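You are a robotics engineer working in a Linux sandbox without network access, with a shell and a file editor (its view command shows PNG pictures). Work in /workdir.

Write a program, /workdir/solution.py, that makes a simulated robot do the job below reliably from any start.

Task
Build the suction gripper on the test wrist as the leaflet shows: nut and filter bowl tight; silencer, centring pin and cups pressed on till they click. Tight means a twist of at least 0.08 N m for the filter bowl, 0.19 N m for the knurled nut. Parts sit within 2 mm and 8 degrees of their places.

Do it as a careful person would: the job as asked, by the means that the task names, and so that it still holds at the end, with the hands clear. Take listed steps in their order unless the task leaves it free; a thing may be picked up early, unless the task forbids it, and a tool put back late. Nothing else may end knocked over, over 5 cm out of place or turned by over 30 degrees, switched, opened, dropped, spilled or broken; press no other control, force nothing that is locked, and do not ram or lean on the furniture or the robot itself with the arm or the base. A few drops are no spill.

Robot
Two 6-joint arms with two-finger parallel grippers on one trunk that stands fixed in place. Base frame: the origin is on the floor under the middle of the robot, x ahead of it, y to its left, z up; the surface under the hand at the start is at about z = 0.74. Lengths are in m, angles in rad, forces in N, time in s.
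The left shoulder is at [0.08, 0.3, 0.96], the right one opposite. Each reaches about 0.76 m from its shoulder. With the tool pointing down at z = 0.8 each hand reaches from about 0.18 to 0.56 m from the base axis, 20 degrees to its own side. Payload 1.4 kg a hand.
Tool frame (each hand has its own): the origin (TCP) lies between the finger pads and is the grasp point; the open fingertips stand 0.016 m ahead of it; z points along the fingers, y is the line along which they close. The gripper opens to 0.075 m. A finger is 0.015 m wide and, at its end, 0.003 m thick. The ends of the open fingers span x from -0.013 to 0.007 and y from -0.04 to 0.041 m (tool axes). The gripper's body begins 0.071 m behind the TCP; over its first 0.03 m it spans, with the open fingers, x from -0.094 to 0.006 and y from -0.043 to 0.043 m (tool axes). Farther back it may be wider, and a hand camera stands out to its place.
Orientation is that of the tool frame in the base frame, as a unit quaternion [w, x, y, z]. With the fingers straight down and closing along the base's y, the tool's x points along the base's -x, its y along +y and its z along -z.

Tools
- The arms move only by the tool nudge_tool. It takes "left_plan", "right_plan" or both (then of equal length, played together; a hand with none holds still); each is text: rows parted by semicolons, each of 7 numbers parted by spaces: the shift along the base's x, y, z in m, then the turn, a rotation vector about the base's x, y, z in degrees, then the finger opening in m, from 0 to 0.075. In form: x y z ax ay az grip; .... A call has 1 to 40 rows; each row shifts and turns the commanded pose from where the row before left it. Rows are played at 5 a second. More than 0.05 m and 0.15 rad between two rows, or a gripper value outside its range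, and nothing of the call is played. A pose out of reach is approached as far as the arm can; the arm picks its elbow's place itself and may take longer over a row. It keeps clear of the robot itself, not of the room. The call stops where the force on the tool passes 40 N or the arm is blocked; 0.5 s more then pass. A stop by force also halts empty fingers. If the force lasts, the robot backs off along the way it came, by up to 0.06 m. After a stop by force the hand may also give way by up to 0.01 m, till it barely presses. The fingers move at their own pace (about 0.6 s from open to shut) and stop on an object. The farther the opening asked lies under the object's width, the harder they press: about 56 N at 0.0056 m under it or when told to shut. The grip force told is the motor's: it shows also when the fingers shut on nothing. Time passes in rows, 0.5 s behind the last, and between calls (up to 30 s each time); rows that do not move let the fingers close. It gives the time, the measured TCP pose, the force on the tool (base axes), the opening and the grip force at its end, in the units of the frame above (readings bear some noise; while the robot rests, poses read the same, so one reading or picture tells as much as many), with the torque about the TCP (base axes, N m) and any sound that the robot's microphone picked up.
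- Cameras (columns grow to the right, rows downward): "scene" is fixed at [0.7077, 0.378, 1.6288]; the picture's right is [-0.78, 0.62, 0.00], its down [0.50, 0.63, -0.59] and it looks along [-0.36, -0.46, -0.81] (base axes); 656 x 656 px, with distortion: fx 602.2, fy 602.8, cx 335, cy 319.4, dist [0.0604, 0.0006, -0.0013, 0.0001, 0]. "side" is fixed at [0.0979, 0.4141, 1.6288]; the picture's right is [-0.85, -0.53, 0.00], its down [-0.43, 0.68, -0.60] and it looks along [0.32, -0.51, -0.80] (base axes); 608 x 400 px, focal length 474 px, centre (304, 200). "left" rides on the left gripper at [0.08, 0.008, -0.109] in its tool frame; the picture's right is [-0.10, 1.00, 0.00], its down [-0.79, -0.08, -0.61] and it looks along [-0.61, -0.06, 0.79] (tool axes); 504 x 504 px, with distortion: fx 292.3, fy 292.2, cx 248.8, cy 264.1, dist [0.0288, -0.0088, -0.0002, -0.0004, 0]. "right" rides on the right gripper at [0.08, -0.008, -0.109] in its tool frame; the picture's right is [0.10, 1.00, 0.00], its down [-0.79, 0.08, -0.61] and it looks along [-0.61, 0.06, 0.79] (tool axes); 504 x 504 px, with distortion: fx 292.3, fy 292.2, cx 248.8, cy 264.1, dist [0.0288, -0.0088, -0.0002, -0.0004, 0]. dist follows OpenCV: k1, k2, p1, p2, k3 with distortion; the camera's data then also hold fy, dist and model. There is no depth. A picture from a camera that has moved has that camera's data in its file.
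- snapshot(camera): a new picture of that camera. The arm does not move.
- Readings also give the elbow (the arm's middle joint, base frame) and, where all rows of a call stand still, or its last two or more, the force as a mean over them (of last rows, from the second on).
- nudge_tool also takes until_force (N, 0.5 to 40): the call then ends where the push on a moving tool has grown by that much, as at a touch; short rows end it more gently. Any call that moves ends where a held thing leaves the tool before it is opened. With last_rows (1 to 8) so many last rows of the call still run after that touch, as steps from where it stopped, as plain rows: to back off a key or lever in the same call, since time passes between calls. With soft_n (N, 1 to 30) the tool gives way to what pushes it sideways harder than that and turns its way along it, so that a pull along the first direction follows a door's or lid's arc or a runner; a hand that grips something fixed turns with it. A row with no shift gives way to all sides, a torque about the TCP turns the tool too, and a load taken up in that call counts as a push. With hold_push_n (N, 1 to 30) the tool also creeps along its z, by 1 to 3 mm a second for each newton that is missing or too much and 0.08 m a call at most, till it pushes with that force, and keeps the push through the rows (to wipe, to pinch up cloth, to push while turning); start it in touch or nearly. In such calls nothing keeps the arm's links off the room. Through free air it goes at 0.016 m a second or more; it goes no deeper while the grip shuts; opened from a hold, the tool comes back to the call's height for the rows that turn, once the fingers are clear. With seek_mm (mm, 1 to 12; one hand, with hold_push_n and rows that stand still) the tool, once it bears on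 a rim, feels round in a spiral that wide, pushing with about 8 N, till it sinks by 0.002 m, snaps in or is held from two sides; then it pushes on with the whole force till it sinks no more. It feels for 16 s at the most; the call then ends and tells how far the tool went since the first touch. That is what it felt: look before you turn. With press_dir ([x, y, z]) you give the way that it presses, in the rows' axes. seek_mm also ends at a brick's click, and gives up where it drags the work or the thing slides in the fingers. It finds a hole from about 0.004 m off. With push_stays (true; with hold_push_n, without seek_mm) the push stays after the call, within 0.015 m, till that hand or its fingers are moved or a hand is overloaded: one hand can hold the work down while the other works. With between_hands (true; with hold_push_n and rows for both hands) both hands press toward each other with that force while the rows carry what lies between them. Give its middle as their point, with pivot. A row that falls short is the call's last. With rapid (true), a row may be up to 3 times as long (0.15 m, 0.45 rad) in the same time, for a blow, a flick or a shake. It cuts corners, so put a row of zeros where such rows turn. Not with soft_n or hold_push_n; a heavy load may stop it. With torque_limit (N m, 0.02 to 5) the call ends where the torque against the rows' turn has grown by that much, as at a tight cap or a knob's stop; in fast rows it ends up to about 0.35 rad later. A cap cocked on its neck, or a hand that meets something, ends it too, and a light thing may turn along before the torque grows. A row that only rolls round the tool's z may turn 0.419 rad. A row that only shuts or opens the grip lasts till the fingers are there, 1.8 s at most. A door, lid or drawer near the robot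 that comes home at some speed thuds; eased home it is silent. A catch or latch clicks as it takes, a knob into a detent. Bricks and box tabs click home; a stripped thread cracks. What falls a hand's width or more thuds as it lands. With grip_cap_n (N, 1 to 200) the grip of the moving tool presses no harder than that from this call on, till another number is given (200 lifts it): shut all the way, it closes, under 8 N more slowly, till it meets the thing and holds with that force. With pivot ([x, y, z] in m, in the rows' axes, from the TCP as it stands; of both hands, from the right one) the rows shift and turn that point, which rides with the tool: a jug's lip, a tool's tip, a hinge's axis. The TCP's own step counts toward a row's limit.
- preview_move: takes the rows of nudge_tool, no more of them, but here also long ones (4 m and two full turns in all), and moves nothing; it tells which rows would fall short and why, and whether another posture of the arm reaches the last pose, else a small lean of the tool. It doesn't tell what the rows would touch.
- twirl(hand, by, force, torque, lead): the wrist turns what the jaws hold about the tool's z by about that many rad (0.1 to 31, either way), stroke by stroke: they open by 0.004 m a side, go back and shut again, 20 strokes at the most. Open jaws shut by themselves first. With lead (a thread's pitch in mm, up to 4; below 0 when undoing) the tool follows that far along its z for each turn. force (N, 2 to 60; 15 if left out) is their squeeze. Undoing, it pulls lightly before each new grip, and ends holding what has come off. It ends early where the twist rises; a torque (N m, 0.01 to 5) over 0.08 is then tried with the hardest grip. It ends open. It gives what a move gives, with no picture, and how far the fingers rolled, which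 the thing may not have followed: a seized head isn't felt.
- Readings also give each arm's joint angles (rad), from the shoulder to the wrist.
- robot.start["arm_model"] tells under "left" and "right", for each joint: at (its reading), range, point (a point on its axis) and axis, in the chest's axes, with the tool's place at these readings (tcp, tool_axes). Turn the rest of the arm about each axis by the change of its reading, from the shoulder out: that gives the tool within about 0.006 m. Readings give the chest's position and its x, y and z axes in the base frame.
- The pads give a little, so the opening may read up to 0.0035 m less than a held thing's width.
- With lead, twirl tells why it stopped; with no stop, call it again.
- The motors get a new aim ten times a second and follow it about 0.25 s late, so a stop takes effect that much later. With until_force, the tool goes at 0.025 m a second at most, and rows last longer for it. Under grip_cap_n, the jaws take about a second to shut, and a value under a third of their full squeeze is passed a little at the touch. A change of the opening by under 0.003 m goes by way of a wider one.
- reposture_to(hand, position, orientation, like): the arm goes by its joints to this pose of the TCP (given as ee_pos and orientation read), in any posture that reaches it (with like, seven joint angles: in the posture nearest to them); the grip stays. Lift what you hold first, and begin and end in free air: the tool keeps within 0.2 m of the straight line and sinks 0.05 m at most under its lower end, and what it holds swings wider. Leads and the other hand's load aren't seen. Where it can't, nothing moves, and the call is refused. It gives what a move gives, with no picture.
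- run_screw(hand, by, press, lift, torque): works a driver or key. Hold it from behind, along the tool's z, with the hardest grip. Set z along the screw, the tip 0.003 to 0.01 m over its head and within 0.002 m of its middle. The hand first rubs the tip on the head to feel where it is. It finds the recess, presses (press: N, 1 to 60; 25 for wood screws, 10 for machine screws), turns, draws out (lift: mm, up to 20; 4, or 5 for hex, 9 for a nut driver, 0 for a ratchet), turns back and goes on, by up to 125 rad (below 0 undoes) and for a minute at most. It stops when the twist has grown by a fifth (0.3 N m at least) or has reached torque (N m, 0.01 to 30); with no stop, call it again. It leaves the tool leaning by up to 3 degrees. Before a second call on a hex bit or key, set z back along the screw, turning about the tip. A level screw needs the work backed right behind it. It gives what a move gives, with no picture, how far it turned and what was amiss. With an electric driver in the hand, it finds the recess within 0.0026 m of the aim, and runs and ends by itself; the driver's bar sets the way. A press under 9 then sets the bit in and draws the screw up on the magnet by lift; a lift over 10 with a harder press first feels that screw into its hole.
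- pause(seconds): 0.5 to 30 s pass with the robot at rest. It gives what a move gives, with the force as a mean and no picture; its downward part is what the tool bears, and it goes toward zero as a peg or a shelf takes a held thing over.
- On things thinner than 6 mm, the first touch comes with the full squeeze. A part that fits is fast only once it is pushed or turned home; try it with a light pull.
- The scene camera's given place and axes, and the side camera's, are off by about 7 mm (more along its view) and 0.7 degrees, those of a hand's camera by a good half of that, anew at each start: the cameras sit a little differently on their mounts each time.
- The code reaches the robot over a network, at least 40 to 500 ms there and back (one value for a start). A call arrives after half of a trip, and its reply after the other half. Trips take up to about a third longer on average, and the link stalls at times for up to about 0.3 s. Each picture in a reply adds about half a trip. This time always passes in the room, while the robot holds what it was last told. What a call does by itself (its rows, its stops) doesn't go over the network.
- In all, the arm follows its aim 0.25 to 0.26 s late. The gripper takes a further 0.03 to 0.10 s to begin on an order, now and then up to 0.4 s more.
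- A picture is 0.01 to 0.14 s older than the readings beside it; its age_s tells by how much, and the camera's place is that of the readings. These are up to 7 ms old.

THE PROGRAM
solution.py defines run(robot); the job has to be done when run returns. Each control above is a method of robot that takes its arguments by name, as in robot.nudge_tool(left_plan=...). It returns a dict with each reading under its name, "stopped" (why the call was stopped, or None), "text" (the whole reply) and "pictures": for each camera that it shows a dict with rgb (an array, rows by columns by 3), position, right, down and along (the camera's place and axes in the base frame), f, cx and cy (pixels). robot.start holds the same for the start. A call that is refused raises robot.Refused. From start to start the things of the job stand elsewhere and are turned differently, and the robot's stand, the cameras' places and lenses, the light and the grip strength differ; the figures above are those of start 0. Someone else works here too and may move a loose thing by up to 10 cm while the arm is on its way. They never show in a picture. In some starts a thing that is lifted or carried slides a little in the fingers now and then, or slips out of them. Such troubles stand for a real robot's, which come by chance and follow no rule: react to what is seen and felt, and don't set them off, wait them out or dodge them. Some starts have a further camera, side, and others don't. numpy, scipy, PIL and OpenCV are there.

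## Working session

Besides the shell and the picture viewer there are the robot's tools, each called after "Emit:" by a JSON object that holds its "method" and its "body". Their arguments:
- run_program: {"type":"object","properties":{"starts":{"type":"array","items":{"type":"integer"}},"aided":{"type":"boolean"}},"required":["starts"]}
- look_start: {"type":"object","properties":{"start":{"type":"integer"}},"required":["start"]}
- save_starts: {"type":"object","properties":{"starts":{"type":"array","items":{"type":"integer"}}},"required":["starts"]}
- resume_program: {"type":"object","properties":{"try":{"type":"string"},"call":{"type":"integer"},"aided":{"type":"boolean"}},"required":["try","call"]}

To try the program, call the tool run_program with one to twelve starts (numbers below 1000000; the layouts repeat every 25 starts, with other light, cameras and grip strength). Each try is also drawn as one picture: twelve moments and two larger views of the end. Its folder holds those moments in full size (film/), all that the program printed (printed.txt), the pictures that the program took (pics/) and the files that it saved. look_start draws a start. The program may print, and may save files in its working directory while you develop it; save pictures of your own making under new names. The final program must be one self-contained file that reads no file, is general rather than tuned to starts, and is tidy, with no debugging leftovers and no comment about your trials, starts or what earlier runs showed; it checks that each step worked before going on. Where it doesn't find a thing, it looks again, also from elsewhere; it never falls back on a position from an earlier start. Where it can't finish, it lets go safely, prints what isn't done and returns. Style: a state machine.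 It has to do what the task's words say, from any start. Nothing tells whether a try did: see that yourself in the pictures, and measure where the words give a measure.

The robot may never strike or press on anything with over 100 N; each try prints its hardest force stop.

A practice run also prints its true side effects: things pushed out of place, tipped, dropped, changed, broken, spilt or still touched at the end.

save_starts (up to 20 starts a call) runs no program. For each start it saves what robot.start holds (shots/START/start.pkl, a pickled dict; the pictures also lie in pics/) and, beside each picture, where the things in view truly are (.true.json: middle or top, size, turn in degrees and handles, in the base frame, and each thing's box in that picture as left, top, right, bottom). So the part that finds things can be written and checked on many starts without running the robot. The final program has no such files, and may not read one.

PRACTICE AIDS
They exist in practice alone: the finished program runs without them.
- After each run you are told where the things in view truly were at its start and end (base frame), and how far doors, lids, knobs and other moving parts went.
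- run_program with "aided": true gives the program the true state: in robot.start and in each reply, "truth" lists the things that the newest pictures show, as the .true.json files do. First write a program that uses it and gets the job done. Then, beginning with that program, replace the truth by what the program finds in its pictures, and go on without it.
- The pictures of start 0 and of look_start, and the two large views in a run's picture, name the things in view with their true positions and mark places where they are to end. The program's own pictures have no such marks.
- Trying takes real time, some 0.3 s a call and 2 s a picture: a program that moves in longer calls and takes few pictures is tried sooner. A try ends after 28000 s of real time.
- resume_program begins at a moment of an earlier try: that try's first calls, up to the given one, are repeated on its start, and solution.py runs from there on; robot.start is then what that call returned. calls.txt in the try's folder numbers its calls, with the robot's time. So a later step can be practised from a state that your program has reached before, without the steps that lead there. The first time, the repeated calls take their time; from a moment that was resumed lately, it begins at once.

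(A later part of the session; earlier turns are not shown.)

```bash
cd /workdir && cat src/35_* src/40_* src/50_*
```

```text
# ---------------------------------------------------------------- searching a picture

def colours(picture, mat):
    """Masks of the parts' colours, judged against the colour of the mat."""
    light = cv2.GaussianBlur(np.log(picture.rgb.astype(np.float32) + 12), (0, 0), 1.0)
    light -= np.median(light[::2, ::2][mat | (mat.sum() < 200)], axis=0)
    red, green, blue = np.moveaxis(light, 2, 0)
    bright, warm, greenish = (red + green + blue) / 3, red - blue, green - (red + blue) / 2
    plain = (warm > -0.25) & (warm < 0.5) & (np.abs(greenish) < 0.12)
    return {"red": (warm > 0.4) & (greenish < 0.04), "brass": (warm > 0.4) & (greenish > 0.1 * warm),
            "green": (warm > -0.25) & (warm < 0.45) & (greenish > 0.14), "blue": warm < -0.28,
            "black": plain & (bright < -0.4), "white": plain & (warm > 0.08) & (bright > -0.25),
            "clear": plain & (bright > -0.3), "steel": plain, "mat": plain & (warm < 0.07) & (bright > -0.6)}


class Template:
    """The edges to look for when a thing rests in some way, about the point that has its telling colour."""

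    def __init__(self, kind, rest):
        self.kind, self.rest, self.mark = kind, rest, apply(rest, kind.mark)
        self.upright = abs(rest[2, 2]) > 0.99
        self.shape = kind.standing if rest[2, 2] > 0.99 else kind.shape
        self.round = self.upright and not kind.period
        eye = apply(inverse(rest), self.mark + ((-0.17, 0, 0.23) if self.round else UP))
        points, tangents, weights = self.shape.outline_from(eye)
        keep = np.flatnonzero((weights > 0.5) & ~self.shape.hides(eye, points, -0.15 * MM))
        self.edges = np.float32([apply(rest, points[keep]) - self.mark, tangents[keep] @ rest[:3, :3].T])
        self.few = self.edges[:, np.linspace(0, len(keep) - 1, 48 if self.upright else 32).astype(int)]
        reach = np.linalg.norm(self.edges[0, :, :2], axis=1).max()
        self.coarse = int(reach > 0.035)
        turns = (FACING - 10 * DEG, FACING + 12 * DEG) if kind in FIXTURES else (0, kind.period or 2 * np.pi)
        self.turns = np.arange(*turns, (6 if self.coarse else 4) * MM / reach)


@functools.lru_cache(None)
def templates_of(kind):
    return [Template(kind, rest) for rest in kind.rests]


class Search:
    """Looks for things on a region of the table, up to some distance, where the known ones leave a picture free.

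    view is the table's pose in the camera, and doubt its covariance.
    """

    def __init__(self, picture, view, doubt, screens, region, distance):
        self.picture, self.view, self.doubt, self.screens = picture, view, doubt, screens
        self.region, self.distance, self.eye = region, distance, inverse(view)[:3, 3]
        self.free = ~picture.silhouette(screens, 2)
        bare = self.free | picture.silhouette([body for body in screens if body[0] in (WRIST.standing, RACK.standing)], 2)
        edges = picture.edges * bare[..., None]
        self.edges = [cv2.GaussianBlur(edges, (0, 0), blur) for blur in (0.8, 2.0)]
        near = cv2.GaussianBlur(np.dstack([edges, np.hypot(edges[..., 0], edges[..., 1])])[::2, ::2], (0, 0), 3.5)
        self.busy = near[..., 2] - np.hypot(near[..., 0], near[..., 1]) > 0.012
        pixels = np.stack(np.meshgrid(*map(np.arange, picture.extent)), -1)[::2, ::2]
        self.rays = (picture.rays(pixels) @ view[:3, :3]).reshape(*pixels.shape[:2], 3)
        self.colours = colours(picture, self.free[::2, ::2] & self.spots(0.0)[1])
        self.busy &= cv2.blur(np.float32(self.colours["mat"] | ~self.free)[::2, ::2], (35, 35)) > 0.2

    def spots(self, height):
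        """Where every other pixel's ray comes down to the height, and whether that is to be searched."""
        lengths = (height - self.eye[2]) / np.minimum(self.rays[..., 2], -1e-3)
        spots = self.eye + self.rays * lengths[..., None]
        return spots, self.region(spots[..., 0], spots[..., 1]) & (lengths < self.distance)

    def scores(self, edges, origins, axes, coarse=0):
        """How well edge points and their tangents meet the picture, for each of many poses in the camera."""
        points, tangents = edges[:, None] @ np.float32(axes).reshape(-1, 3, 3).swapaxes(1, 2)
        points = np.float32(origins).reshape(-1, 1, 3) + points
        x, y = (tangents[..., k] * points[..., 2] - tangents[..., 2] * points[..., k] for k in (0, 1))
        seen = cv2.remap(self.edges[coarse], self.picture.project(points), None, cv2.INTER_LINEAR)
        return np.maximum((seen[..., 0] * (y * y - x * x) - seen[..., 1] * 2 * x * y) / (x * x + y * y + 1e-12), -0.2).mean(1)

    def propose(self, template):
        """The likeliest poses on the table."""
        spots, seeds = self.spots(template.mark[2])
        if template.kind not in FIXTURES:
            seeds &= (self.colours[template.kind.colour] & self.free)[::2, ::2] & (self.busy | bool(template.coarse))
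        if template.coarse:
            seeds[1::2], seeds[:, 1::2] = False, False
        elif not template.upright:
            seeds &= np.indices(seeds.shape).sum(0) % 2 == 0
        spots, found = spots[seeds][::seeds.sum() // 20000 + 1], []
        if not len(spots):
            return found
        yaws = np.array([np.arctan2(*(spots - self.eye).T[1::-1])] if template.round else template.turns[:, None])
        scores = np.array([self.scores(template.few, apply(self.view, spots), self.view[:3, :3] @ turn_about(2, yaw),
                                       template.coarse) for yaw in yaws])
        yaws, scores = np.broadcast_to(yaws, scores.shape)[scores.argmax(0), np.arange(len(spots))], scores.max(0)
        while len(found) <= template.kind.count and scores.max() > 0.21 - 0.06 * template.coarse:
            k = scores.argmax()
            found.append(frame(spots[k], yaw=yaws[k]) @ frame(-template.mark) @ template.rest)
            scores[np.linalg.norm(spots - spots[k], axis=1) < 0.012 + 0.02 * template.coarse] = 0
        return found

    def best_turn(self, template, pose):
        """The pose in the camera turned about its own axis to where its holes and pins fit best."""
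        turns = np.arange(0, template.kind.period, 2 * DEG)
        edges = template.edges + np.float32([template.mark, (0, 0, 0)])[:, None]
        scores = self.scores(edges, pose[:3, 3], pose[:3, :3] @ turn_about(2, turns))
        return pose @ frame(yaw=turns[scores.argmax()])

    def on_mat(self, cover):
        """How much of what lies round a patch of the picture is mat."""
        ring = (cv2.dilate(np.uint8(cover), disc(10)) > cv2.dilate(np.uint8(cover), disc(3))) & self.free
        return (self.colours["mat"] & ring).sum() / max(ring.sum(), 1)


class Find:
    """A proposal, fitted to the picture. Its merit tells how well it explains that."""

    def __init__(self, search, template, pose):
        self.kind, picture, model = template.kind, search.picture, [(template.shape, np.eye(4))]
        middle, guess = template.shape.middle * UP, search.view @ pose
        errors = about(middle, in_own_axes(pose, spread((12, 12, 2), (1, 1, 6) if template.upright else (11, 11, 7))))
        errors += adjoint(inverse(pose)) @ search.doubt @ adjoint(inverse(pose)).T
        widths = (4, 3, 2, 1.3, 0.9) if template.coarse else (2.5, 1.6, 1.2, 0.9)
        fit = Fit(picture, model, guess, errors, search.screens, widths=widths)
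        if self.kind in (COUPLING, MANIFOLD):
            fit = Fit(picture, model, search.best_turn(template, fit.pose), errors, search.screens, widths=(1.3, 0.9))
        eye = inverse(fit.pose)[:3, 3]
        points, _, weights = template.shape.outline_from(eye)
        shown = fit.count / weights[~template.shape.hides(eye, points, -0.15 * MM)].sum()
        self.cover = picture.silhouette([(template.shape, fit.pose)])
        self.merit = (fit.support + fit.weakest) / 2 * min(1, shown + 0.15) * (search.on_mat(self.cover) > 0.25)
        fitted = inverse(search.view) @ fit.pose
        axes = rotation(UP * yaw_of(fitted @ inverse(pose))) @ pose[:3, :3] if template.upright else fitted[:3, :3]
        ray = apply(fitted, middle) - search.eye
        self.fitted = fit.pose
        self.pose = frame(search.eye + ray * (apply(pose, middle) - search.eye)[2] / ray[2] - axes @ middle, axes)
# ---------------------------------------------------------------- kinematics

REAL_JOINTS = [0, 1, 3, 4, 5, 6]
MIDDLE = np.array([0, 0, 0, 0, np.pi / 2, 0])
TOOL_DOWN = np.array([0, 0.46, 1.64, 1.04, np.pi / 2, 0])
JOINT_ROOM = 0.07
HAND_BALLS = np.array([(77, 0, -127, 30), (-40, 0, -40, 80)]) * MM
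TRUNK_CORNER, POST_RADIUS = np.array([0.104, 0.125, -0.104]), 0.064


def turn_about(axis, angles):
    """Rotation matrices about x (0), y (1) or z (2), one for each angle."""
    matrix = np.zeros(np.shape(angles) + (3, 3))
    a, b = (axis + 1) % 3, (axis + 2) % 3
    matrix[..., axis, axis] = 1
    matrix[..., a, a] = matrix[..., b, b] = np.cos(angles)
    matrix[..., b, a] = np.sin(angles)
    matrix[..., a, b] = -matrix[..., b, a]
    return matrix


class Chain:
    """An arm's geometry: a swivel, three pitch joints, a side swing and a roll. All methods take batches."""

    def __init__(self, start, side):
        model = start["arm_model"][side]
        chest = frame(start["chest position"], np.array(start["chest axes"], float).T)
        mirror = np.sign(-model["axis"][0][2]) ** np.array([1, 0, 0, 0, 1, 1])
        at = (np.array(model["at"])[REAL_JOINTS] - MIDDLE) * mirror + MIDDLE
        points = apply(chest, np.array(model["point"])[REAL_JOINTS])
        axes = unit(np.array(model["axis"])[REAL_JOINTS] @ chest[:3, :3].T)
        tool = chest @ frame(model["tcp"], np.array(model["tool_axes"]).T)
        self.limits = np.sort((np.array(model["range"])[REAL_JOINTS].T - MIDDLE) * mirror + MIDDLE, axis=0).T
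        self.root = np.r_[points[0, :2], points[1, 2]]
        self.offset = np.linalg.norm(points[1] - self.root)
        wrist = points[4] + axes[4] * ((points[5] - points[4]) @ axes[4])
        links = np.diff(np.vstack([points[1:4], wrist]), axis=0)
        self.lengths = np.linalg.norm(links, axis=1)
        level = links @ turn_about(2, -at[0])
        self.bends = wrap(np.arctan2(level[:, 0], level[:, 2]) - np.cumsum(at[1:4])) * (1, 1, 0)
        self.wrist = apply(inverse(tool), wrist) * (1, 0, 1)

    def forward(self, joints):
        """Tool pose, and a point on and the direction of each joint's axis."""
        swivel = turn_about(2, -joints[..., 0])
        pitches = np.cumsum(joints[..., 1:4], -1) + self.bends
        points = [np.broadcast_to(self.root, swivel[..., 0].shape), self.root + self.offset * swivel[..., 0]]
        for k, length in enumerate(self.lengths):
            pitch = pitches[..., k, None]
            points.append(points[-1] + length * (np.sin(pitch) * swivel[..., 0] + np.cos(pitch) * UP))
        pitched = swivel @ turn_about(1, pitches[..., 2])
        axes = pitched @ turn_about(0, np.pi / 2 - joints[..., 4]) @ turn_about(2, -joints[..., 5])
        pose = np.zeros(axes.shape[:-2] + (4, 4))
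        pose[..., :3, :3], pose[..., :3, 3], pose[..., 3, 3] = axes, points[-1] - axes @ self.wrist, 1
        directions = [-swivel[..., 2]] + [swivel[..., 1]] * 3 + [-pitched[..., 0], -axes[..., 2]]
        return pose, np.stack(points + points[-1:], -2), np.stack(directions, -2)

    def pose(self, joints):
        return self.forward(joints)[0]

    def rates(self, joints, point=None):
        """Shift of the point (the TCP if none) and turn of the tool for each joint, in base axes: (6, 6)."""
        pose, points, directions = self.forward(joints)
        return np.c_[np.cross(directions, (pose[:3, 3] if point is None else point) - points), directions].T

    def trunk_gap(self, joints):
        """How far the hand stays from the trunk's slab and from the posts that the arms stand on."""
        pose = self.pose(joints)
        balls = HAND_BALLS[:, :3] @ np.swapaxes(pose[..., :3, :3], -1, -2) + pose[..., None, :3, 3]
        balls[..., 1] = np.abs(balls[..., 1])
        balls -= np.abs(self.root)
        beyond = balls - TRUNK_CORNER
        slab = np.linalg.norm(np.maximum(beyond, 0), axis=-1) + np.minimum(beyond.max(-1), 0)
        return (np.minimum(slab, np.hypot(balls[..., 0], balls[..., 1]) - POST_RADIUS) - HAND_BALLS[:, 3]).min(-1)

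    def room(self, joints):
        """What is left (rad, or its like) before a joint's limit or the trunk stops the arm."""
        room = np.minimum(joints - self.limits[:, 0], self.limits[:, 1] - joints).min(-1)
        return np.minimum(room, JOINT_ROOM + 5 * self.trunk_gap(joints))

    def solve(self, pose, offsets=0.0):
        """Joints, less offsets, for a tool pose, and the room that they leave, also to a straight elbow."""
        axes = pose[..., :3, :3]
        wrist = pose[..., :3, 3] + axes @ self.wrist - self.root
        swivel = -np.arctan2(wrist[..., 1], wrist[..., 0])
        axes = turn_about(2, swivel) @ axes
        swing = np.arccos(np.clip(-axes[..., 1, 2], -1, 1))
        pitch = np.arctan2(axes[..., 0, 2], axes[..., 2, 2]) % (2 * np.pi)
        roll = np.arctan2(-(rest := np.swapaxes(turn_about(1, pitch) @ turn_about(0, np.pi / 2 - swing), -1, -2)
                            @ axes)[..., 1, 0], rest[..., 0, 0])
        upper, lower, last = self.lengths
        out = np.hypot(wrist[..., 0], wrist[..., 1]) - self.offset - last * np.sin(pitch)
        up = wrist[..., 2] - last * np.cos(pitch)
        stretch = (out ** 2 + up ** 2 - upper ** 2 - lower ** 2) / (2 * upper * lower)
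        bend = np.arccos(np.clip(stretch, -1, 1))
        shoulder = np.arctan2(out, up) - np.arctan2(lower * np.sin(bend), upper + lower * np.cos(bend))
        sums = np.stack([shoulder, shoulder + bend, pitch], -1) - self.bends
        joints = np.concatenate([swivel[..., None], np.diff(sums, prepend=0), np.stack([swing, roll], -1)], -1)
        joints = joints - offsets
        return joints, np.minimum(self.room(joints), 0.5 * (bend - 0.3) - np.maximum(stretch - 1, 0))
# ---------------------------------------------------------------- the world model

FIT_FLOOR = spread(0.12, 0.15)
SIZE_ERROR, MODEL_ERROR, MODEL_SWING = 0.001, 0.003, 0.6 * MM


def depth_error(shape, pose, angle):
    """The step along the line of sight that makes a shape at this pose in a camera look smaller by an angle."""
    ray = shape.middle - inverse(pose)[:3, 3]
    return np.r_[ray * np.linalg.norm(ray) * angle / shape.size, 0, 0, 0]


class World:
    """One Kalman filter over the errors of both arms, of their cameras and of every known thing's pose."""

    def __init__(self):
        self.covariance = np.zeros((0, 0))
        self.nodes = []
        self.table = Body(self, None, None, frame(UP * TABLE), spread((0, 0, 2), 0))

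    def join(self, node, covariance):
        node.states = slice(len(self.covariance), len(self.covariance) + len(covariance))
        self.covariance = block_diag(self.covariance, covariance)
        self.nodes.append(node)

    def things(self):
        return [node for node in self.nodes if getattr(node, "kind", None) and node.known]

    def relation(self, body, viewer):
        """The body's pose as seen from the viewer, and how the filter's states move it."""
        pose = body.pose
        return inverse(viewer.pose) @ pose, adjoint(inverse(pose)) @ (body.rates() - viewer.rates())

    def expect(self, body, viewer):
        """The body's pose in a camera, and the covariance with which a fit will scatter round it."""
        pose, rates = self.relation(body, viewer)
        depth = depth_error(body.shape, pose, SIZE_ERROR)
        return pose, rates @ self.covariance @ rates.T + FIT_FLOOR + np.outer(depth, depth)

    def learn(self, body, viewer, fit, trusted=True):
        """Takes in a fit that began from what expect gave. If it isn't trusted, it corrects that body alone."""
        pose, rates = self.relation(body, viewer)
        before = self.expect(body, viewer)[1]
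        gain = self.covariance @ rates.T @ np.linalg.inv(before)
        spared = (1 - self.own(body).sum(0)) * (not trusted)
        self.correct(gain @ step_between(pose, fit.pose) * (1 - spared),
                     gain @ (before - fit.covariance) @ gain.T * (1 - np.outer(spared, spared)))

    def measure(self, rates, miss, noise):
        """Takes in that some mix of the states is off by miss."""
        gain = self.covariance @ rates.T @ np.linalg.inv(rates @ self.covariance @ rates.T + noise)
        self.correct(gain @ miss, gain @ rates @ self.covariance)

    def correct(self, step, certainty):
        self.covariance = self.covariance - (certainty + certainty.T) / 2
        for node in self.nodes:
            node.correct(step[node.states])

    def transform(self, node, rates, noise):
        """Makes the node's errors a mix of the present states, plus fresh noise."""
        self.covariance[node.states] = rates @ self.covariance
        self.covariance[:, node.states] = self.covariance @ rates.T
        self.covariance[node.states, node.states] += noise

    def own(self, node):
        return np.eye(node.states.stop - node.states.start, len(self.covariance), node.states.start)


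class Body:
    """A frame that rides on a parent: the table, a hand or the test wrist."""

    def __init__(self, world, kind, parent, local, covariance):
        self.world, self.kind, self.parent, self.local = world, kind, parent, local
        self.known, self.sure, self.seat = True, False, None
        self.hits, self.visits, self.merit = 0, 0, 0.0
        world.join(self, covariance)

    @property
    def pose(self):
        return self.parent.pose @ self.local if self.parent else self.local

    @property
    def shape(self):
        standing = self.kind is RACK or self.parent is self.world.table and self.local[2, 2] > 0.99
        return self.kind.standing if standing else self.kind.shape

    def rates(self):
        rates = self.parent.rates() if self.parent else np.zeros((6, len(self.world.covariance)))
        rates[:, self.states] += adjoint(self.pose)
        return rates

    def correct(self, step):
        self.local = nudged(self.local, step)

    def hand_over(self, parent, noise):
        """From now on the body rides on another parent."""
        self.local, rates = self.world.relation(self, parent)
        self.parent = parent
        self.world.transform(self, rates, noise)

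    def put(self, parent, local, covariance):
        """Forgets what was known of the body's pose."""
        self.parent, self.local, self.known = parent, local, True
        self.world.transform(self, 0 * self.world.own(self), covariance)

    def doubt(self, noise):
        self.world.covariance[self.states, self.states] += noise


class Semblance(Body):
    """Where a held part seems to be: its model's small faults shift it alike in every picture from that hand."""

    def __init__(self, world):
        super().__init__(world, None, None, np.eye(4), np.zeros((6, 6)))

    @property
    def shape(self):
        return self.parent.shape

    def follow(self, part, camera):
        shape = part.shape
        depth = depth_error(shape, inverse(camera.pose) @ part.pose, MODEL_ERROR)
        swing = np.r_[0, 0, 0, part.local[1, :3]] * MODEL_SWING / shape.size
        self.put(part, np.eye(4), np.outer(depth, depth) + about(shape.middle, np.outer(swing, swing)))


class Hand:
    """The true tool frame. The arm's stand is a little off, and each joint lies off its reading by an offset, a slack
    that changes as it moves, play that trails its last motion or follows the hand's weight, and sag."""

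    SLACK = np.array([0.08, 0.08, 0.08, 0.07, 0.07, 0.08]) * DEG
    USUAL = np.array([[0, 0.35, 0.1, 0, 0, 0.5], [0] * 6, [-0.11, -0.02, -0.01, -0.07, -0.08, -0.09],
                      [0, 0, 0, 0.03, 0.16, 0], [0, 0.33, 0, 0.34, 0.6, 0]]) * DEG
    DOUBT = np.array([[0.8, 0.4, 0.6, 2.6, 2.1, 2.8], SLACK / DEG, [0.04, 0.03, 0.03, 0.04, 0.04, 0.05],
                      [0, 0, 0, 0.05, 0.05, 0], [0, 0.2, 0.15, 0.2, 0.25, 0]]) * DEG
    PLAY = 0.004

    def __init__(self, world, chain, joints):
        self.world, self.chain, self.joints = world, chain, TOOL_DOWN
        self.errors, self.play, self.shape = self.USUAL.copy(), np.zeros(6), None
        self.stand = Body(world, None, None, frame(chain.root, rotation((0, -0.85 * DEG, 0))),
                          spread((10, 2.5, 3), (0.2, 0.35, 0.01)))
        world.join(self, np.diag(self.DOUBT.ravel() ** 2))
        self.correct(np.zeros(self.errors.size))
        tool = frame(self.pose[:3, 3])
        world.measure((adjoint(inverse(tool)) @ self.rates())[:3], chain.pose(TOOL_DOWN)[:3, 3] - tool[:3, 3],
                      np.eye(3) * (4 * MM) ** 2)
        self.move(joints)

    def causes(self, joints, play):
        pose, points, directions = self.chain.forward(joints)
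        levers = -np.cross(directions, apply(pose, (-0.04, 0, -0.1)) - points)[:, 2]
        return np.array([np.ones(6), np.ones(6), play, np.tanh(levers / 0.01), levers / (1, 0.4, 0.3, 0.1, 0.1, 1)])

    def play_after(self, joints):
        return np.clip(self.play + 2 * (joints - self.joints) / self.PLAY, -1, 1)

    def bend(self, joints):
        """How far the joints will lie off their readings once they have gone straight to these."""
        return (self.causes(joints, self.play_after(joints)) * self.errors).sum(0)

    def poses_at(self, joints):
        """About where the tool is for each of many readings."""
        return self.askew @ self.chain.pose(joints + self.bent)

    def solve(self, poses):
        """About what readings belong to each of many tool poses, and the room that they leave."""
        return self.chain.solve(inverse(self.askew) @ poses, self.bent)

    def joints_for(self, pose):
        exact = self.chain.solve(inverse(self.askew) @ pose)[0]
        return exact - self.bend(exact - self.bend(exact - self.bent))

    def move(self, joints):
        keep = np.ones(self.errors.shape)
        keep[1] = np.exp(-np.abs(joints - self.joints).sum() - 10 * np.minimum(np.abs(joints - self.joints), 0.01))
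        noise = np.zeros(self.errors.shape)
        noise[1] = (1 - keep[1] ** 2) * self.SLACK ** 2
        self.world.transform(self, keep.reshape(-1, 1) * self.world.own(self), np.diag(noise.ravel()))
        self.play, self.joints, self.errors = self.play_after(joints), joints, self.errors * keep
        self.correct(np.zeros(self.errors.size))

    def strain(self, amount):
        """Forgets the slack: a load has bent the arm, or has let it go."""
        keep, noise = np.ones(self.errors.shape), np.zeros(self.errors.shape)
        keep[1], noise[1] = 0, (amount * self.SLACK) ** 2
        self.world.transform(self, keep.reshape(-1, 1) * self.world.own(self), np.diag(noise.ravel()))
        self.correct((self.errors * (keep - 1)).ravel())

    def rates(self):
        twists = adjoint(self.askew) @ self.chain.rates(self.joints + self.bent, np.zeros(3))
        rates = self.stand.rates()
        rates[:, self.states] = np.hstack([twists * cause for cause in self.causes(self.joints, self.play)])
        return rates

    def correct(self, step):
        self.errors = self.errors + step.reshape(self.errors.shape)
        self.askew, self.bent = self.stand.pose @ frame(-self.chain.root), self.bend(self.joints)
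        self.pose = self.poses_at(self.joints)
```

```bash
cd /workdir && cat src/60_* src/70_*
```

```text
# ---------------------------------------------------------------- driving an arm

WIDE_OPEN, CLEAR = 0.075, 0.03
STIFFNESS = np.array([80.0, 80.0, 80.0, 10.0, 10.0, 10.0])
JOINT_JUMP = 0.004
SHOULDER = np.eye(6)[1]
BLOCKED_LAG = np.array([18, 22, 22, 30, 30, 30]) * 0.001


def read_pose(reply, side):
    w, x, y, z = reply[side + "_orientation"]
    return frame(reply[side + "_ee_pos"], Rotation.from_quat([x, y, z, w]).as_matrix())


def base_step(pose, other):
    """Shift and turn from one pose to the other, in base axes."""
    return np.r_[other[:3, 3] - pose[:3, 3], rotation_vector(other[:3, :3] @ pose[:3, :3].T)]


def eased(rows):
    even = np.arange(1, rows + 1) / rows
    return (1 - np.cos(np.pi * even)) * 0.35 + 0.3 * even


class Stopped(Trouble):
    """The robot ended a move early."""


class Friction:
    """For each joint, the middle and half the width of the band within which its aim doesn't move it."""

    def __init__(self):
        self.band = np.c_[[0, -3, -3, 0, 0, 0], [7, 23, 14, 18, 13, 13]] * 0.001
        self.covariance = np.tile(np.diag([0.005, 0.004]) ** 2, (6, 1, 1))

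    def lead(self, signs):
        return self.band[:, 0] + signs * self.band[:, 1]

    def drift(self, amount):
        self.covariance += amount * np.diag([0.003, 0.0015]) ** 2

    def learn(self, lags, signs):
        """Takes in the lags of the joints that have just come to rest in free air."""
        for joint in np.flatnonzero(signs):
            rates, covariance = np.array([1, signs[joint]]), self.covariance[joint]
            gain = covariance @ rates / (rates @ covariance @ rates + 0.002 ** 2)
            self.band[joint] += gain * np.clip(lags[joint] - rates @ self.band[joint], -0.015, 0.015)
            covariance -= np.outer(gain, rates @ covariance)
        self.band[:, 1] = np.maximum(self.band[:, 1], 0.002)


class Arm:
    """Plays joint paths. The aim runs ahead of each moving joint by what its friction takes."""

    def __init__(self, robot, world, side):
        self.robot, self.side, self.chain = robot, side, Chain(robot.start, side)
        tool = read_pose(robot.start, side)
        self.aim = self.chain.solve(tool)[0]
        self.hand = Hand(world, self.chain, self.aim)
        self.mount = inverse(tool) @ Picture(robot.start["pictures"][side]).pose
        self.camera = Body(world, None, self.hand, self.mount, spread((2, 2.2, 4.5), 0.25))
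        self.semblance, self.friction = Semblance(world), Friction()
        self.grip, self.load, self.touching, self.clicked = WIDE_OPEN, None, False, False
        self.read(robot.start)
        self.reset_aim()

    @property
    def joints(self):
        return self.hand.joints

    @property
    def lag(self):
        return self.aim - self.joints - self.sag(self.joints)

    @property
    def blocked(self):
        """Whether more than friction holds a joint back."""
        return (np.abs(self.lag - self.friction.lead(0)) - self.friction.band[:, 1] > BLOCKED_LAG).any()

    def sag(self, joints):
        """How far the aim must lie off the joints to bear the load."""
        return self.chain.rates(joints)[2] / STIFFNESS * self.load.kind.weight if self.load else 0.0

    def read(self, reply):
        self.reply, self.opening = reply, reply[self.side + "_opening"]
        self.listen(reply)
        self.hand.shape = hand_shape(round(self.opening / MM, 1), camera=False)
        self.hand.move(self.chain.solve(read_pose(reply, self.side))[0])
        return reply

    def listen(self, reply):
        heard = [line for line in reply.get("text", "").splitlines() if line.startswith("heard")]
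        self.clicked |= any("snap" in line or "click" in line for line in heard)
        return reply

    def reset_aim(self):
        """Makes the place where the arm rests its aim again; after a stop, the aim isn't known."""
        reply = self.read(self.robot.pause(seconds=0.5))
        self.aim = self.joints
        with contextlib.suppress(self.robot.Refused):
            self.read(self.robot.reposture_to(hand=self.side, position=reply[self.side + "_ee_pos"],
                                              orientation=reply[self.side + "_orientation"],
                                              like=reply[self.side + "_joint angles"]))

    def picture(self):
        picture = Picture(self.listen(self.robot.snapshot(camera=self.side))["pictures"][self.side])
        self.hand.move(self.chain.solve(picture.pose @ inverse(self.mount))[0])
        return picture

    def play(self, aims, grips=None, touching=False, **options):
        """Sends the aims as rows, in as many calls as it takes."""
        rows, last = [], self.aim
        for aim, grip in zip(aims, np.broadcast_to(self.grip if grips is None else grips, len(aims))):
            step = base_step(self.chain.pose(last), self.chain.pose(aim))
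            parts = int(max(np.linalg.norm(step[:3]) / 0.048, np.linalg.norm(step[3:]) / 0.145)
                        / (3 if options.get("rapid") else 1)) + 1
            rows += [np.r_[step[:3] / parts, step[3:] / parts / DEG, grip]] * parts
            last, self.grip = aim, grip
        self.aim = last
        for first in range(0, len(rows), 40):
            plan = "; ".join(" ".join(f"{value:.7f}" for value in row) for row in rows[first:first + 40])
            reply = self.read(self.robot.nudge_tool(**{self.side + "_plan": plan}, **options))
            if reply["stopped"] or "out of reach" in reply["text"]:
                self.reset_aim()
                self.hand.strain(3)
                self.touching = True
                raise Stopped(reply["stopped"] or f"the {self.side} arm fell short")
        if touching or self.touching:
            self.hand.strain(3 if touching else 1)
        self.touching = touching
        return self.reply

    def leading(self, path):
        """The aims that make the joints follow a path of readings, and the way in which each last moves."""
        aims, last, signs = [], self.joints, np.zeros(6)
        rest = np.clip(self.lag, self.friction.lead(-1), self.friction.lead(1))
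        for joints in path:
            signs = np.where(np.abs(joints - last) < 2e-5, signs, np.sign(joints - last))
            aims.append(joints + self.sag(joints) + np.where(signs, self.friction.lead(signs), rest))
            last = joints
        return np.array(aims), signs

    def follow(self, path, force=0.0, touching=False, **options):
        """Moves along a path. A downward force on the load grows evenly on the way."""
        start, (aims, signs) = self.joints, self.leading(path)
        if force:
            rates = self.chain.rates(self.joints, self.load.pose[:3, 3] if self.load else None)
            aims = aims - np.outer(np.linspace(0, force, len(aims) + 1)[1:], rates[2] / STIFFNESS)
        self.play(list(aims) + [aims[-1]], touching=touching or force > 0, **options)
        self.friction.drift(min(np.abs(self.joints - start).sum(), 1) + 0.05)
        if not self.touching:
            ran = signs * (self.joints - np.vstack([start, path])[-7:][0]) > JOINT_JUMP
            self.friction.learn(self.lag, signs * ran)

    def legs(self, stations, speed=1.0):
        """Rows of joints that pass the stations, slowing at each."""
        path, last = [], self.joints
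        for station in stations:
            poses = self.chain.pose(np.linspace(last, station, 5))
            steps = np.array([base_step(a, b) for a, b in zip(poses, poses[1:])])
            length = max(np.linalg.norm(steps[:, :3], axis=1).sum() / 0.032,
                         np.linalg.norm(steps[:, 3:], axis=1).sum() / 0.1, np.abs(station - last).max() / 0.13)
            path += list(last + eased(int(length / speed) + 2)[:, None] * (station - last))
            last = station
        return path

    def line(self, pose, pace=0.012):
        """Rows of joints that take the tool straight to the pose."""
        start = self.hand.pose
        step = base_step(start, pose)
        shares = eased(int(max(np.linalg.norm(step[:3]) / pace, np.linalg.norm(step[3:]) / (5 * pace))) + 2)
        poses = np.array([frame(start[:3, 3] + s * step[:3], rotation(s * step[3:]) @ start[:3, :3]) for s in shares])
        joints, room = self.hand.solve(poses)
        if room[-1] < 0.01:
            raise Trouble("a place is out of reach")
        return list(joints + shares[:, None] * (self.hand.joints_for(pose) - joints[-1]))

    def clear_of(self, pose):
        """The pose a little higher or, where that is out of reach, a little back along the fingers."""
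        raised = shifted(pose, UP * CLEAR)
        return raised if self.hand.solve(raised)[1] > JOINT_ROOM else pose @ frame(-UP * CLEAR)

    def inch(self, step, rows=3, **options):
        """Moves some joints by a small step and leaves the others alone."""
        signs = np.sign(step)
        edge = self.joints + self.sag(self.joints) + self.friction.lead(signs)
        edge = np.where(signs * (edge - self.aim) > 0, edge, self.aim)
        self.play([edge + step * min(k / rows, 1) for k in range(rows + 2)], **options)

    def miss(self, pose, point):
        """Shift of a point of the tool and turn that are still needed to reach the pose, in base axes."""
        return np.r_[apply(pose, point) - apply(self.hand.pose, point), base_step(self.hand.pose, pose)[3:]]

    def trim(self, pose, point, allowed, tries=4):
        """Brings a point of the tool to its place within the allowed errors, with as few joints as will do it."""
        for _ in range(tries):
            miss = self.miss(pose, point) / allowed
            if np.linalg.norm(miss) < 1 or self.blocked:
                break
            rates = self.chain.rates(self.joints, apply(self.hand.pose, point)) / allowed[:, None]
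            choices = []
            for used in list(itertools.product((0, 1), repeat=6))[1:]:
                step = np.linalg.lstsq(rates * used, miss, rcond=1e-6)[0] * used
                scatter = np.where(np.abs(step) < JOINT_JUMP, 0.6, 0.4) * JOINT_JUMP * used
                choices.append((((miss - rates @ step) ** 2).sum() + ((rates * scatter) ** 2).sum(), step))
            step = min(choices, key=lambda choice: choice[0])[1]
            self.inch(step - (self.hand.bend(self.joints + 2 * step) - self.hand.bent) * (step != 0))

    def relax(self, opening=None):
        """Takes all strain out of the arm, then moves the fingers."""
        aim = self.joints + self.friction.lead(0)
        self.play([self.aim + share * (aim - self.aim) for share in (0.5, 1, 1)])
        if opening is not None:
            self.set_grip(opening)

    def set_grip(self, opening, **options):
        self.play([self.aim], opening, touching=self.touching, **options)
# ---------------------------------------------------------------- planning grasps and ways

DOWNWARD = np.diag([-1.0, 1.0, -1.0])
PAD = np.array([-1.0, 0.0, 10.0]) * MM
TIPS = np.c_[[FINGER_FAR[0], FINGER_NEAR[0]], [0, 0], [FINGER_Z[0]] * 2] * MM
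OVERHANGS = np.array([(-0.095, 0, -0.06, 1), (0.107, 0, -0.1, 1)])
TIP_CLEARANCE = 1.5 * MM
FINGER_GAPS = ((7 * MM, 0.0), (4 * MM, 1.0))
RELEASE_GAP = 3 * MM
HOVER = 0.04
SIGHT = unit(np.array([-0.3, 0.0, 1.0]))
SNAG_REACH = np.r_[0.025, 0.025, 0.2, [14 * DEG] * 3]
RELAY_COST, EASY, FAR_FROM_DONE = 0.3, 2.0, 12.0


def grasp_frame(yaw, tilt, height):
    """The tool in a part's frame. With the part upright, the lowest corner of the fingers is at height."""
    axes = rotation(UP * yaw) @ rotation((0, -tilt, 0)) @ DOWNWARD
    return frame(UP * (height - ((TIPS - PAD) @ axes.T)[:, 2].min()) - axes @ PAD, axes)


class Obstacles:
    """What the hand and its load must keep clear of, as things stand now. Things not yet seen may be unseen high.
    Snags are tool poses at which something has gone wrong."""

    def __init__(self, world, wrist, without=(), unseen=0.0, further=(), snags=()):
        self.table, self.snags = world.table.pose[2, 3] + unseen, snags
        self.bodies = [(body.shape, body.pose) for body in world.things()
                       if body not in without and not isinstance(body.parent, Hand)] + list(further)
        self.middles = np.array([apply(pose, shape.middle) for shape, pose in self.bodies]).reshape(-1, 3)
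        self.sizes = np.array([shape.size for shape, _ in self.bodies])
        self.tops = [apply(pose, shape.corners)[:, 2].max() for shape, pose in self.bodies]
        self.wrist = wrist.pose[:3, 3] if wrist else None

    def room(self, points):
        """Distance of points from the neighbouring station."""
        if self.wrist is None:
            return 1.0
        _, y, z = (points - self.wrist).T
        return np.maximum(0.45 - y, z - 0.08).min()

    def gap(self, shape, pose, enough=0.02, floor=0.0):
        """Distance of the shape at this pose from the nearest obstacle. For fingertips the table is lower by floor."""
        corners = apply(pose, shape.corners)
        lowest = corners[:, 2].min()
        gap = min(enough, (corners[:, 2] + floor * (shape.corners[:, 2] > -0.02)).min() - self.table, self.room(corners))
        back = inverse(pose)
        near = shape.distance(apply(back, self.middles)) - self.sizes if self.bodies else []
        for (other, place), top, distance in zip(self.bodies, self.tops, near):
            if distance < gap and lowest - top < gap:
                gap = min(gap, shape.distance(apply(back @ place, other.skin)).min(),
                          other.distance(apply(inverse(place), corners)).min())
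        return gap


def way_gap(arm, obstacles, first, last, opening):
    """The least distance from obstacles along a straight joint move; it may be as near as at either end."""
    ends = arm.chain.pose(np.array([first, last]))
    count = int(np.linalg.norm(base_step(*ends) * (1, 1, 1, 0.13, 0.13, 0.13)) / 0.014) + 3
    path = np.linspace(first, last, count)
    gaps = np.minimum(arm.chain.trunk_gap(path) + 0.012, 0.03)
    for k, pose in enumerate(arm.hand.poses_at(path)):
        gaps[k] = obstacles.gap(hand_shape(round(opening / MM)), pose, gaps[k])
        if arm.load:
            gaps[k] = obstacles.gap(arm.load.kind.shape, pose @ arm.load.local, gaps[k])
    return gaps


def find_way(arm, obstacles, goal, opening):
    """Joint stations that lead to the goal clear of everything, by as short a detour as will do."""
    def detours(joints):
        pose = arm.chain.pose(joints)
        inward = unit((arm.chain.root - pose[:3, 3]) * (1, 1, 0))
        found = [(0.0, joints)]
        for lift, pull in itertools.product((0.03, 0.06, 0.1, 0.14, 0.19, 0.24), (0, 0.025, 0.06, 0.12, 0.2)):
            station, room = arm.chain.solve(shifted(pose, UP * lift + inward * pull))
            if room > JOINT_ROOM:
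                found.append((lift + 0.7 * pull, station))
        return found

    @functools.lru_cache(None)
    def shortfall(first, last):
        gaps = way_gap(arm, obstacles, np.array(first), np.array(last), opening)
        wanted = np.full(len(gaps), 0.022)
        ramp = 0.002 * np.arange(len(gaps)) - 0.002
        if first == here:
            wanted = np.minimum(wanted, gaps[0] + ramp)
        if last == there:
            wanted = np.minimum(wanted, gaps[-1] + ramp[::-1])
        return max(0.0, (wanted - gaps).max())

    here, there = tuple(arm.joints), tuple(goal)
    pairs = sorted(itertools.product(detours(arm.joints), detours(goal)), key=lambda pair: pair[0][0] + pair[1][0])
    best = (np.inf, None)
    for (_, first), (_, second) in pairs:
        stations = list(dict.fromkeys([here, tuple(first), tuple(second), there]))
        legs = list(zip(stations, stations[1:]))
        worst = 0.0
        for leg in legs[:1] + legs[:0:-1]:
            if worst < best[0]:
                worst = max(worst, shortfall(*leg))
        if worst < best[0]:
            best = (worst, [np.array(station) for station in stations[1:]])
        if worst == 0:
            break
    return best


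def reach_cost(arm, poses, rise):
    """What it costs the arm to take each tool pose and to rise from it; infinite where it can't."""
    poses = np.asarray(poses)
    joints, room = arm.hand.solve(poses)
    raised = poses.copy()
    raised[..., 2, 3] += rise
    room = np.minimum(room, arm.hand.solve(raised)[1])
    cost = 0.25 * joints[..., 5] ** 2 + 0.5 * (joints[..., 4] - np.pi / 2) ** 2 + 0.04 / np.maximum(room, 0.01)
    cost = cost + 3 * np.maximum(np.abs(joints[..., 0]) - 0.9, 0)
    over_table = (poses[..., 2, :] @ OVERHANGS.T).min(-1) > TABLE
    return np.where((room > JOINT_ROOM + 0.02) & over_table, cost, np.inf)


def best_view(arms, obstacles, point, distance, turn=0.0):
    """The arm (rather the first) and tool pose for a look at the point, from about turn off the arm's own side."""
    choices = []
    for rank, arm in enumerate(arms):
        bearing = np.arctan2(*(point - arm.chain.root)[1::-1])
        turns, tilts = (grid.ravel() * DEG for grid in np.meshgrid(np.arange(-90, 91, 15), np.arange(-10, 41, 5)))
        poses = np.tile(np.eye(4), (len(turns), 1, 1))
        poses[:, :3, :3] = turn_about(2, bearing + turns) @ turn_about(1, -tilts) @ DOWNWARD
        poses[:, :3, 3] = point - poses[:, :3, :3] @ (arm.mount[:3, 3] + distance * SIGHT)
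        costs = reach_cost(arm, poses, 0.0) + ((tilts - 0.25) / 0.3) ** 2 + 3 * (turns - turn) ** 2 + 0.5 * rank
        choices += [(cost, arm, pose) for cost, pose in zip(costs, poses) if cost < np.inf]
    for _, arm, pose in sorted(choices, key=lambda choice: choice[0]):
        if obstacles.gap(hand_shape(round(arm.opening / MM)), pose, 0.03) > 0.02:
            return arm, pose
    return None, None


@functools.lru_cache(None)
def standing_grasps(kind):
    """Candidate grasps of a standing part, as tool poses in its frame, and their costs."""
    yaws = np.arange(0, 2 * np.pi - 0.1, kind.square or 15 * DEG)
    choices = list(itertools.product(yaws, range(-20, 51, 5), enumerate(kind.heights)))
    return (np.array([grasp_frame(yaw, tilt * DEG, height) for yaw, tilt, (_, height) in choices]),
            np.array([((tilt - 12) / 22) ** 2 + 0.8 * rank for _, tilt, (rank, _) in choices]))


def lying_grasps(kind, pose):
    """The same for a round part on its side: the fingers close level and end just over the table."""
    up, floor = pose[2, :3], apply(pose, kind.shape.corners)[:, 2].min()
    grasps, costs = [], []
    for side, tilt in itertools.product((-1, 1), np.arange(-45, 51, 5) * DEG):
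        grasp = grasp_frame(np.arctan2(-side * up[1], -side * up[0]), tilt + side * lean_of(pose), kind.heights[0])
        lack = floor + TIP_CLEARANCE - apply(pose @ grasp, TIPS)[:, 2].min()
        grasps.append(shifted(grasp, max(lack, 0) * up * (1, 1, 0) / (up[:2] @ up[:2])))
        costs.append(((tilt - 5 * DEG) / (45 * DEG)) ** 2)
    return np.array(grasps), np.array(costs)


def grasps_of(kind, pose):
    return standing_grasps(kind) if stands(pose) else lying_grasps(kind, pose)


def alike(kind, pose):
    """The poses that look the same as this one."""
    return np.array([pose @ frame(yaw=yaw) for yaw in np.arange(0, 2 * np.pi - 0.1, kind.period or 15 * DEG)])


def cramp(obstacles, kind, pose, gap, floor=0.012):
    """A cost for how near the hand, opened round a part, comes to other things; infinite if too near."""
    clear = obstacles.gap(hand_shape(round((kind.width + 2 * gap) / MM)), pose, 0.01, floor)
    snags = sum(np.linalg.norm(base_step(snag, pose) / SNAG_REACH) < 1 for snag in obstacles.snags)
    return (0.01 - clear) * 150 + 1.5 * snags if clear > 0.001 else np.inf


class Move:
    """One carry of a part: by which arm, with what grasp and opening, to what pose, and whether that is its seat."""

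    def __init__(self, cost=np.inf, arm=None, grasp=None, opening=None, goal=None):
        self.cost, self.arm, self.grasp, self.opening, self.goal, self.home = cost, arm, grasp, opening, goal, False


class Carry:
    """Plans how to move one part, from the table or as a hand holds it."""

    def __init__(self, arms, obstacles, part):
        self.arms, self.obstacles, self.kind, self.start = arms, obstacles, part.kind, part.pose
        self.holder = next((arm for arm in arms if arm.load is part), None)
        if self.holder:
            self.grasps = inverse(part.local)[None]
            self.costs = [np.array([0.0 if arm is self.holder else np.inf]) for arm in arms]
        else:
            self.grasps, costs = grasps_of(part.kind, part.pose)
            self.costs = [costs + reach_cost(arm, part.pose @ self.grasps, HOVER) for arm in arms]
        self.taking = functools.lru_cache(None)(self.taking)

    def taking(self, index):
        """What it costs to get the fingers round the part with a grasp, and their opening."""
        if self.holder:
            return 0.0, None
        return min((cramp(self.obstacles, self.kind, self.start @ self.grasps[index], gap) + extra,
                    min(self.kind.width + 2 * gap, WIDE_OPEN)) for gap, extra in FINGER_GAPS)

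    def least(self):
        """The cost of the cheapest grasp."""
        costs, best = np.min(self.costs, axis=0), np.inf
        for g in np.argsort(costs):
            if costs[g] < best:
                best = min(best, costs[g] + self.taking(g)[0])
        return best

    def to(self, goals, rise, extras=0.0, limit=np.inf):
        """The cheapest move to one of the goals, each of which costs extras more."""
        totals = np.full((len(self.arms), len(self.grasps), len(goals)), np.inf)
        for arm, costs, total in zip(self.arms, self.costs, totals):
            able = costs < limit
            if able.any():
                total[able] = costs[able, None] + extras + reach_cost(arm, goals @ self.grasps[able, None], rise)
        best, checks = Move(limit), 0
        for index in np.argsort(totals, axis=None):
            a, g, k = np.unravel_index(index, totals.shape)
            if totals[a, g, k] >= best.cost or checks > 250:
                break
            cost = totals[a, g, k] + self.taking(g)[0]
            if cost < best.cost:
                cost, checks = cost + cramp(self.obstacles, self.kind, goals[k] @ self.grasps[g], RELEASE_GAP), checks + 1
            if cost < best.cost:
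                best = Move(cost, self.arms[a], self.grasps[g], self.taking(g)[1], goals[k])
        return best

    def stops(self, rest):
        """Poses on the table with room for the part, and a cost for how crowded each is."""
        obstacles, round_ = self.obstacles, stands(rest) and not self.kind.period
        x, y = np.meshgrid(np.arange(-0.21, 0.03, 0.02), np.arange(-0.32, 0.33, 0.02))
        spots = np.c_[x.ravel(), y.ravel(), 0 * x.ravel()] + np.r_[obstacles.wrist[:2], obstacles.table]
        clear = np.min([shape.distance(apply(inverse(pose), spots + UP * 0.005)) for shape, pose in obstacles.bodies], 0)
        clear = np.minimum(clear, np.hypot(x, y).ravel() - 0.09)
        clear -= self.kind.shape.radius if stands(rest) else 2 * self.kind.shape.size
        free = clear > min(0.012, np.sort(clear)[-3])
        yaws = [0.0] if round_ else np.arange(0, (self.kind.period or 2 * np.pi) - 0.1, 15 * DEG)
        return (np.array([frame(spot, yaw=yaw) @ rest for spot in spots[free] for yaw in yaws]),
                np.repeat(25 * np.maximum(0.045 - clear[free], 0), len(yaws)))

    def ranked_stops(self, rest, goals, rise):
        """The best places to set the part down, with the cost of the move from there to one of the goals."""
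        grasps, costs = grasps_of(self.kind, rest)
        stops, crowding = self.stops(rest)
        onward = np.full(len(stops), FAR_FROM_DONE)
        for arm in self.arms:
            placing = costs[:, None] + reach_cost(arm, goals @ grasps[:, None], rise)
            for g, k in enumerate(placing.argmin(1)):
                if placing[g, k] < onward.max():
                    cost = placing[g, k] + cramp(self.obstacles, self.kind, goals[k] @ grasps[g], RELEASE_GAP)
                    onward = np.minimum(onward, cost + reach_cost(arm, stops @ grasps[g], HOVER))
        extras = onward + crowding + RELAY_COST
        keep = np.argsort(extras)[:500]
        if stands(rest):
            turns = alike(self.kind, np.eye(4))[::1 if self.kind.period else 2]
        else:
            level = np.arctan2(*rest[1, 1::-1]) - np.arctan2(*self.grasps[0, 1::-1, 1])
            turns = np.array([frame(yaw=level), frame(yaw=level + np.pi)])
        return (stops[keep, None] @ turns).reshape(-1, 4, 4), np.repeat(extras[keep], len(turns))

    def best(self, goals, rise, may_seat):
        """The next move toward one of the goals: straight there, to a stop on the table, or for want of that to one
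        where the part lies on its side."""
        move = self.to(goals, rise) if may_seat else Move()
        move.home = True
        for rest in self.kind.rests:
            if move.cost > EASY:
                stops, extras = self.ranked_stops(rest, goals, rise)
                relay = self.to(stops, HOVER, extras, move.cost)
                move, goals, rise = relay if relay.arm else move, stops[::5], HOVER
            if move.arm:
                break
        return move
```

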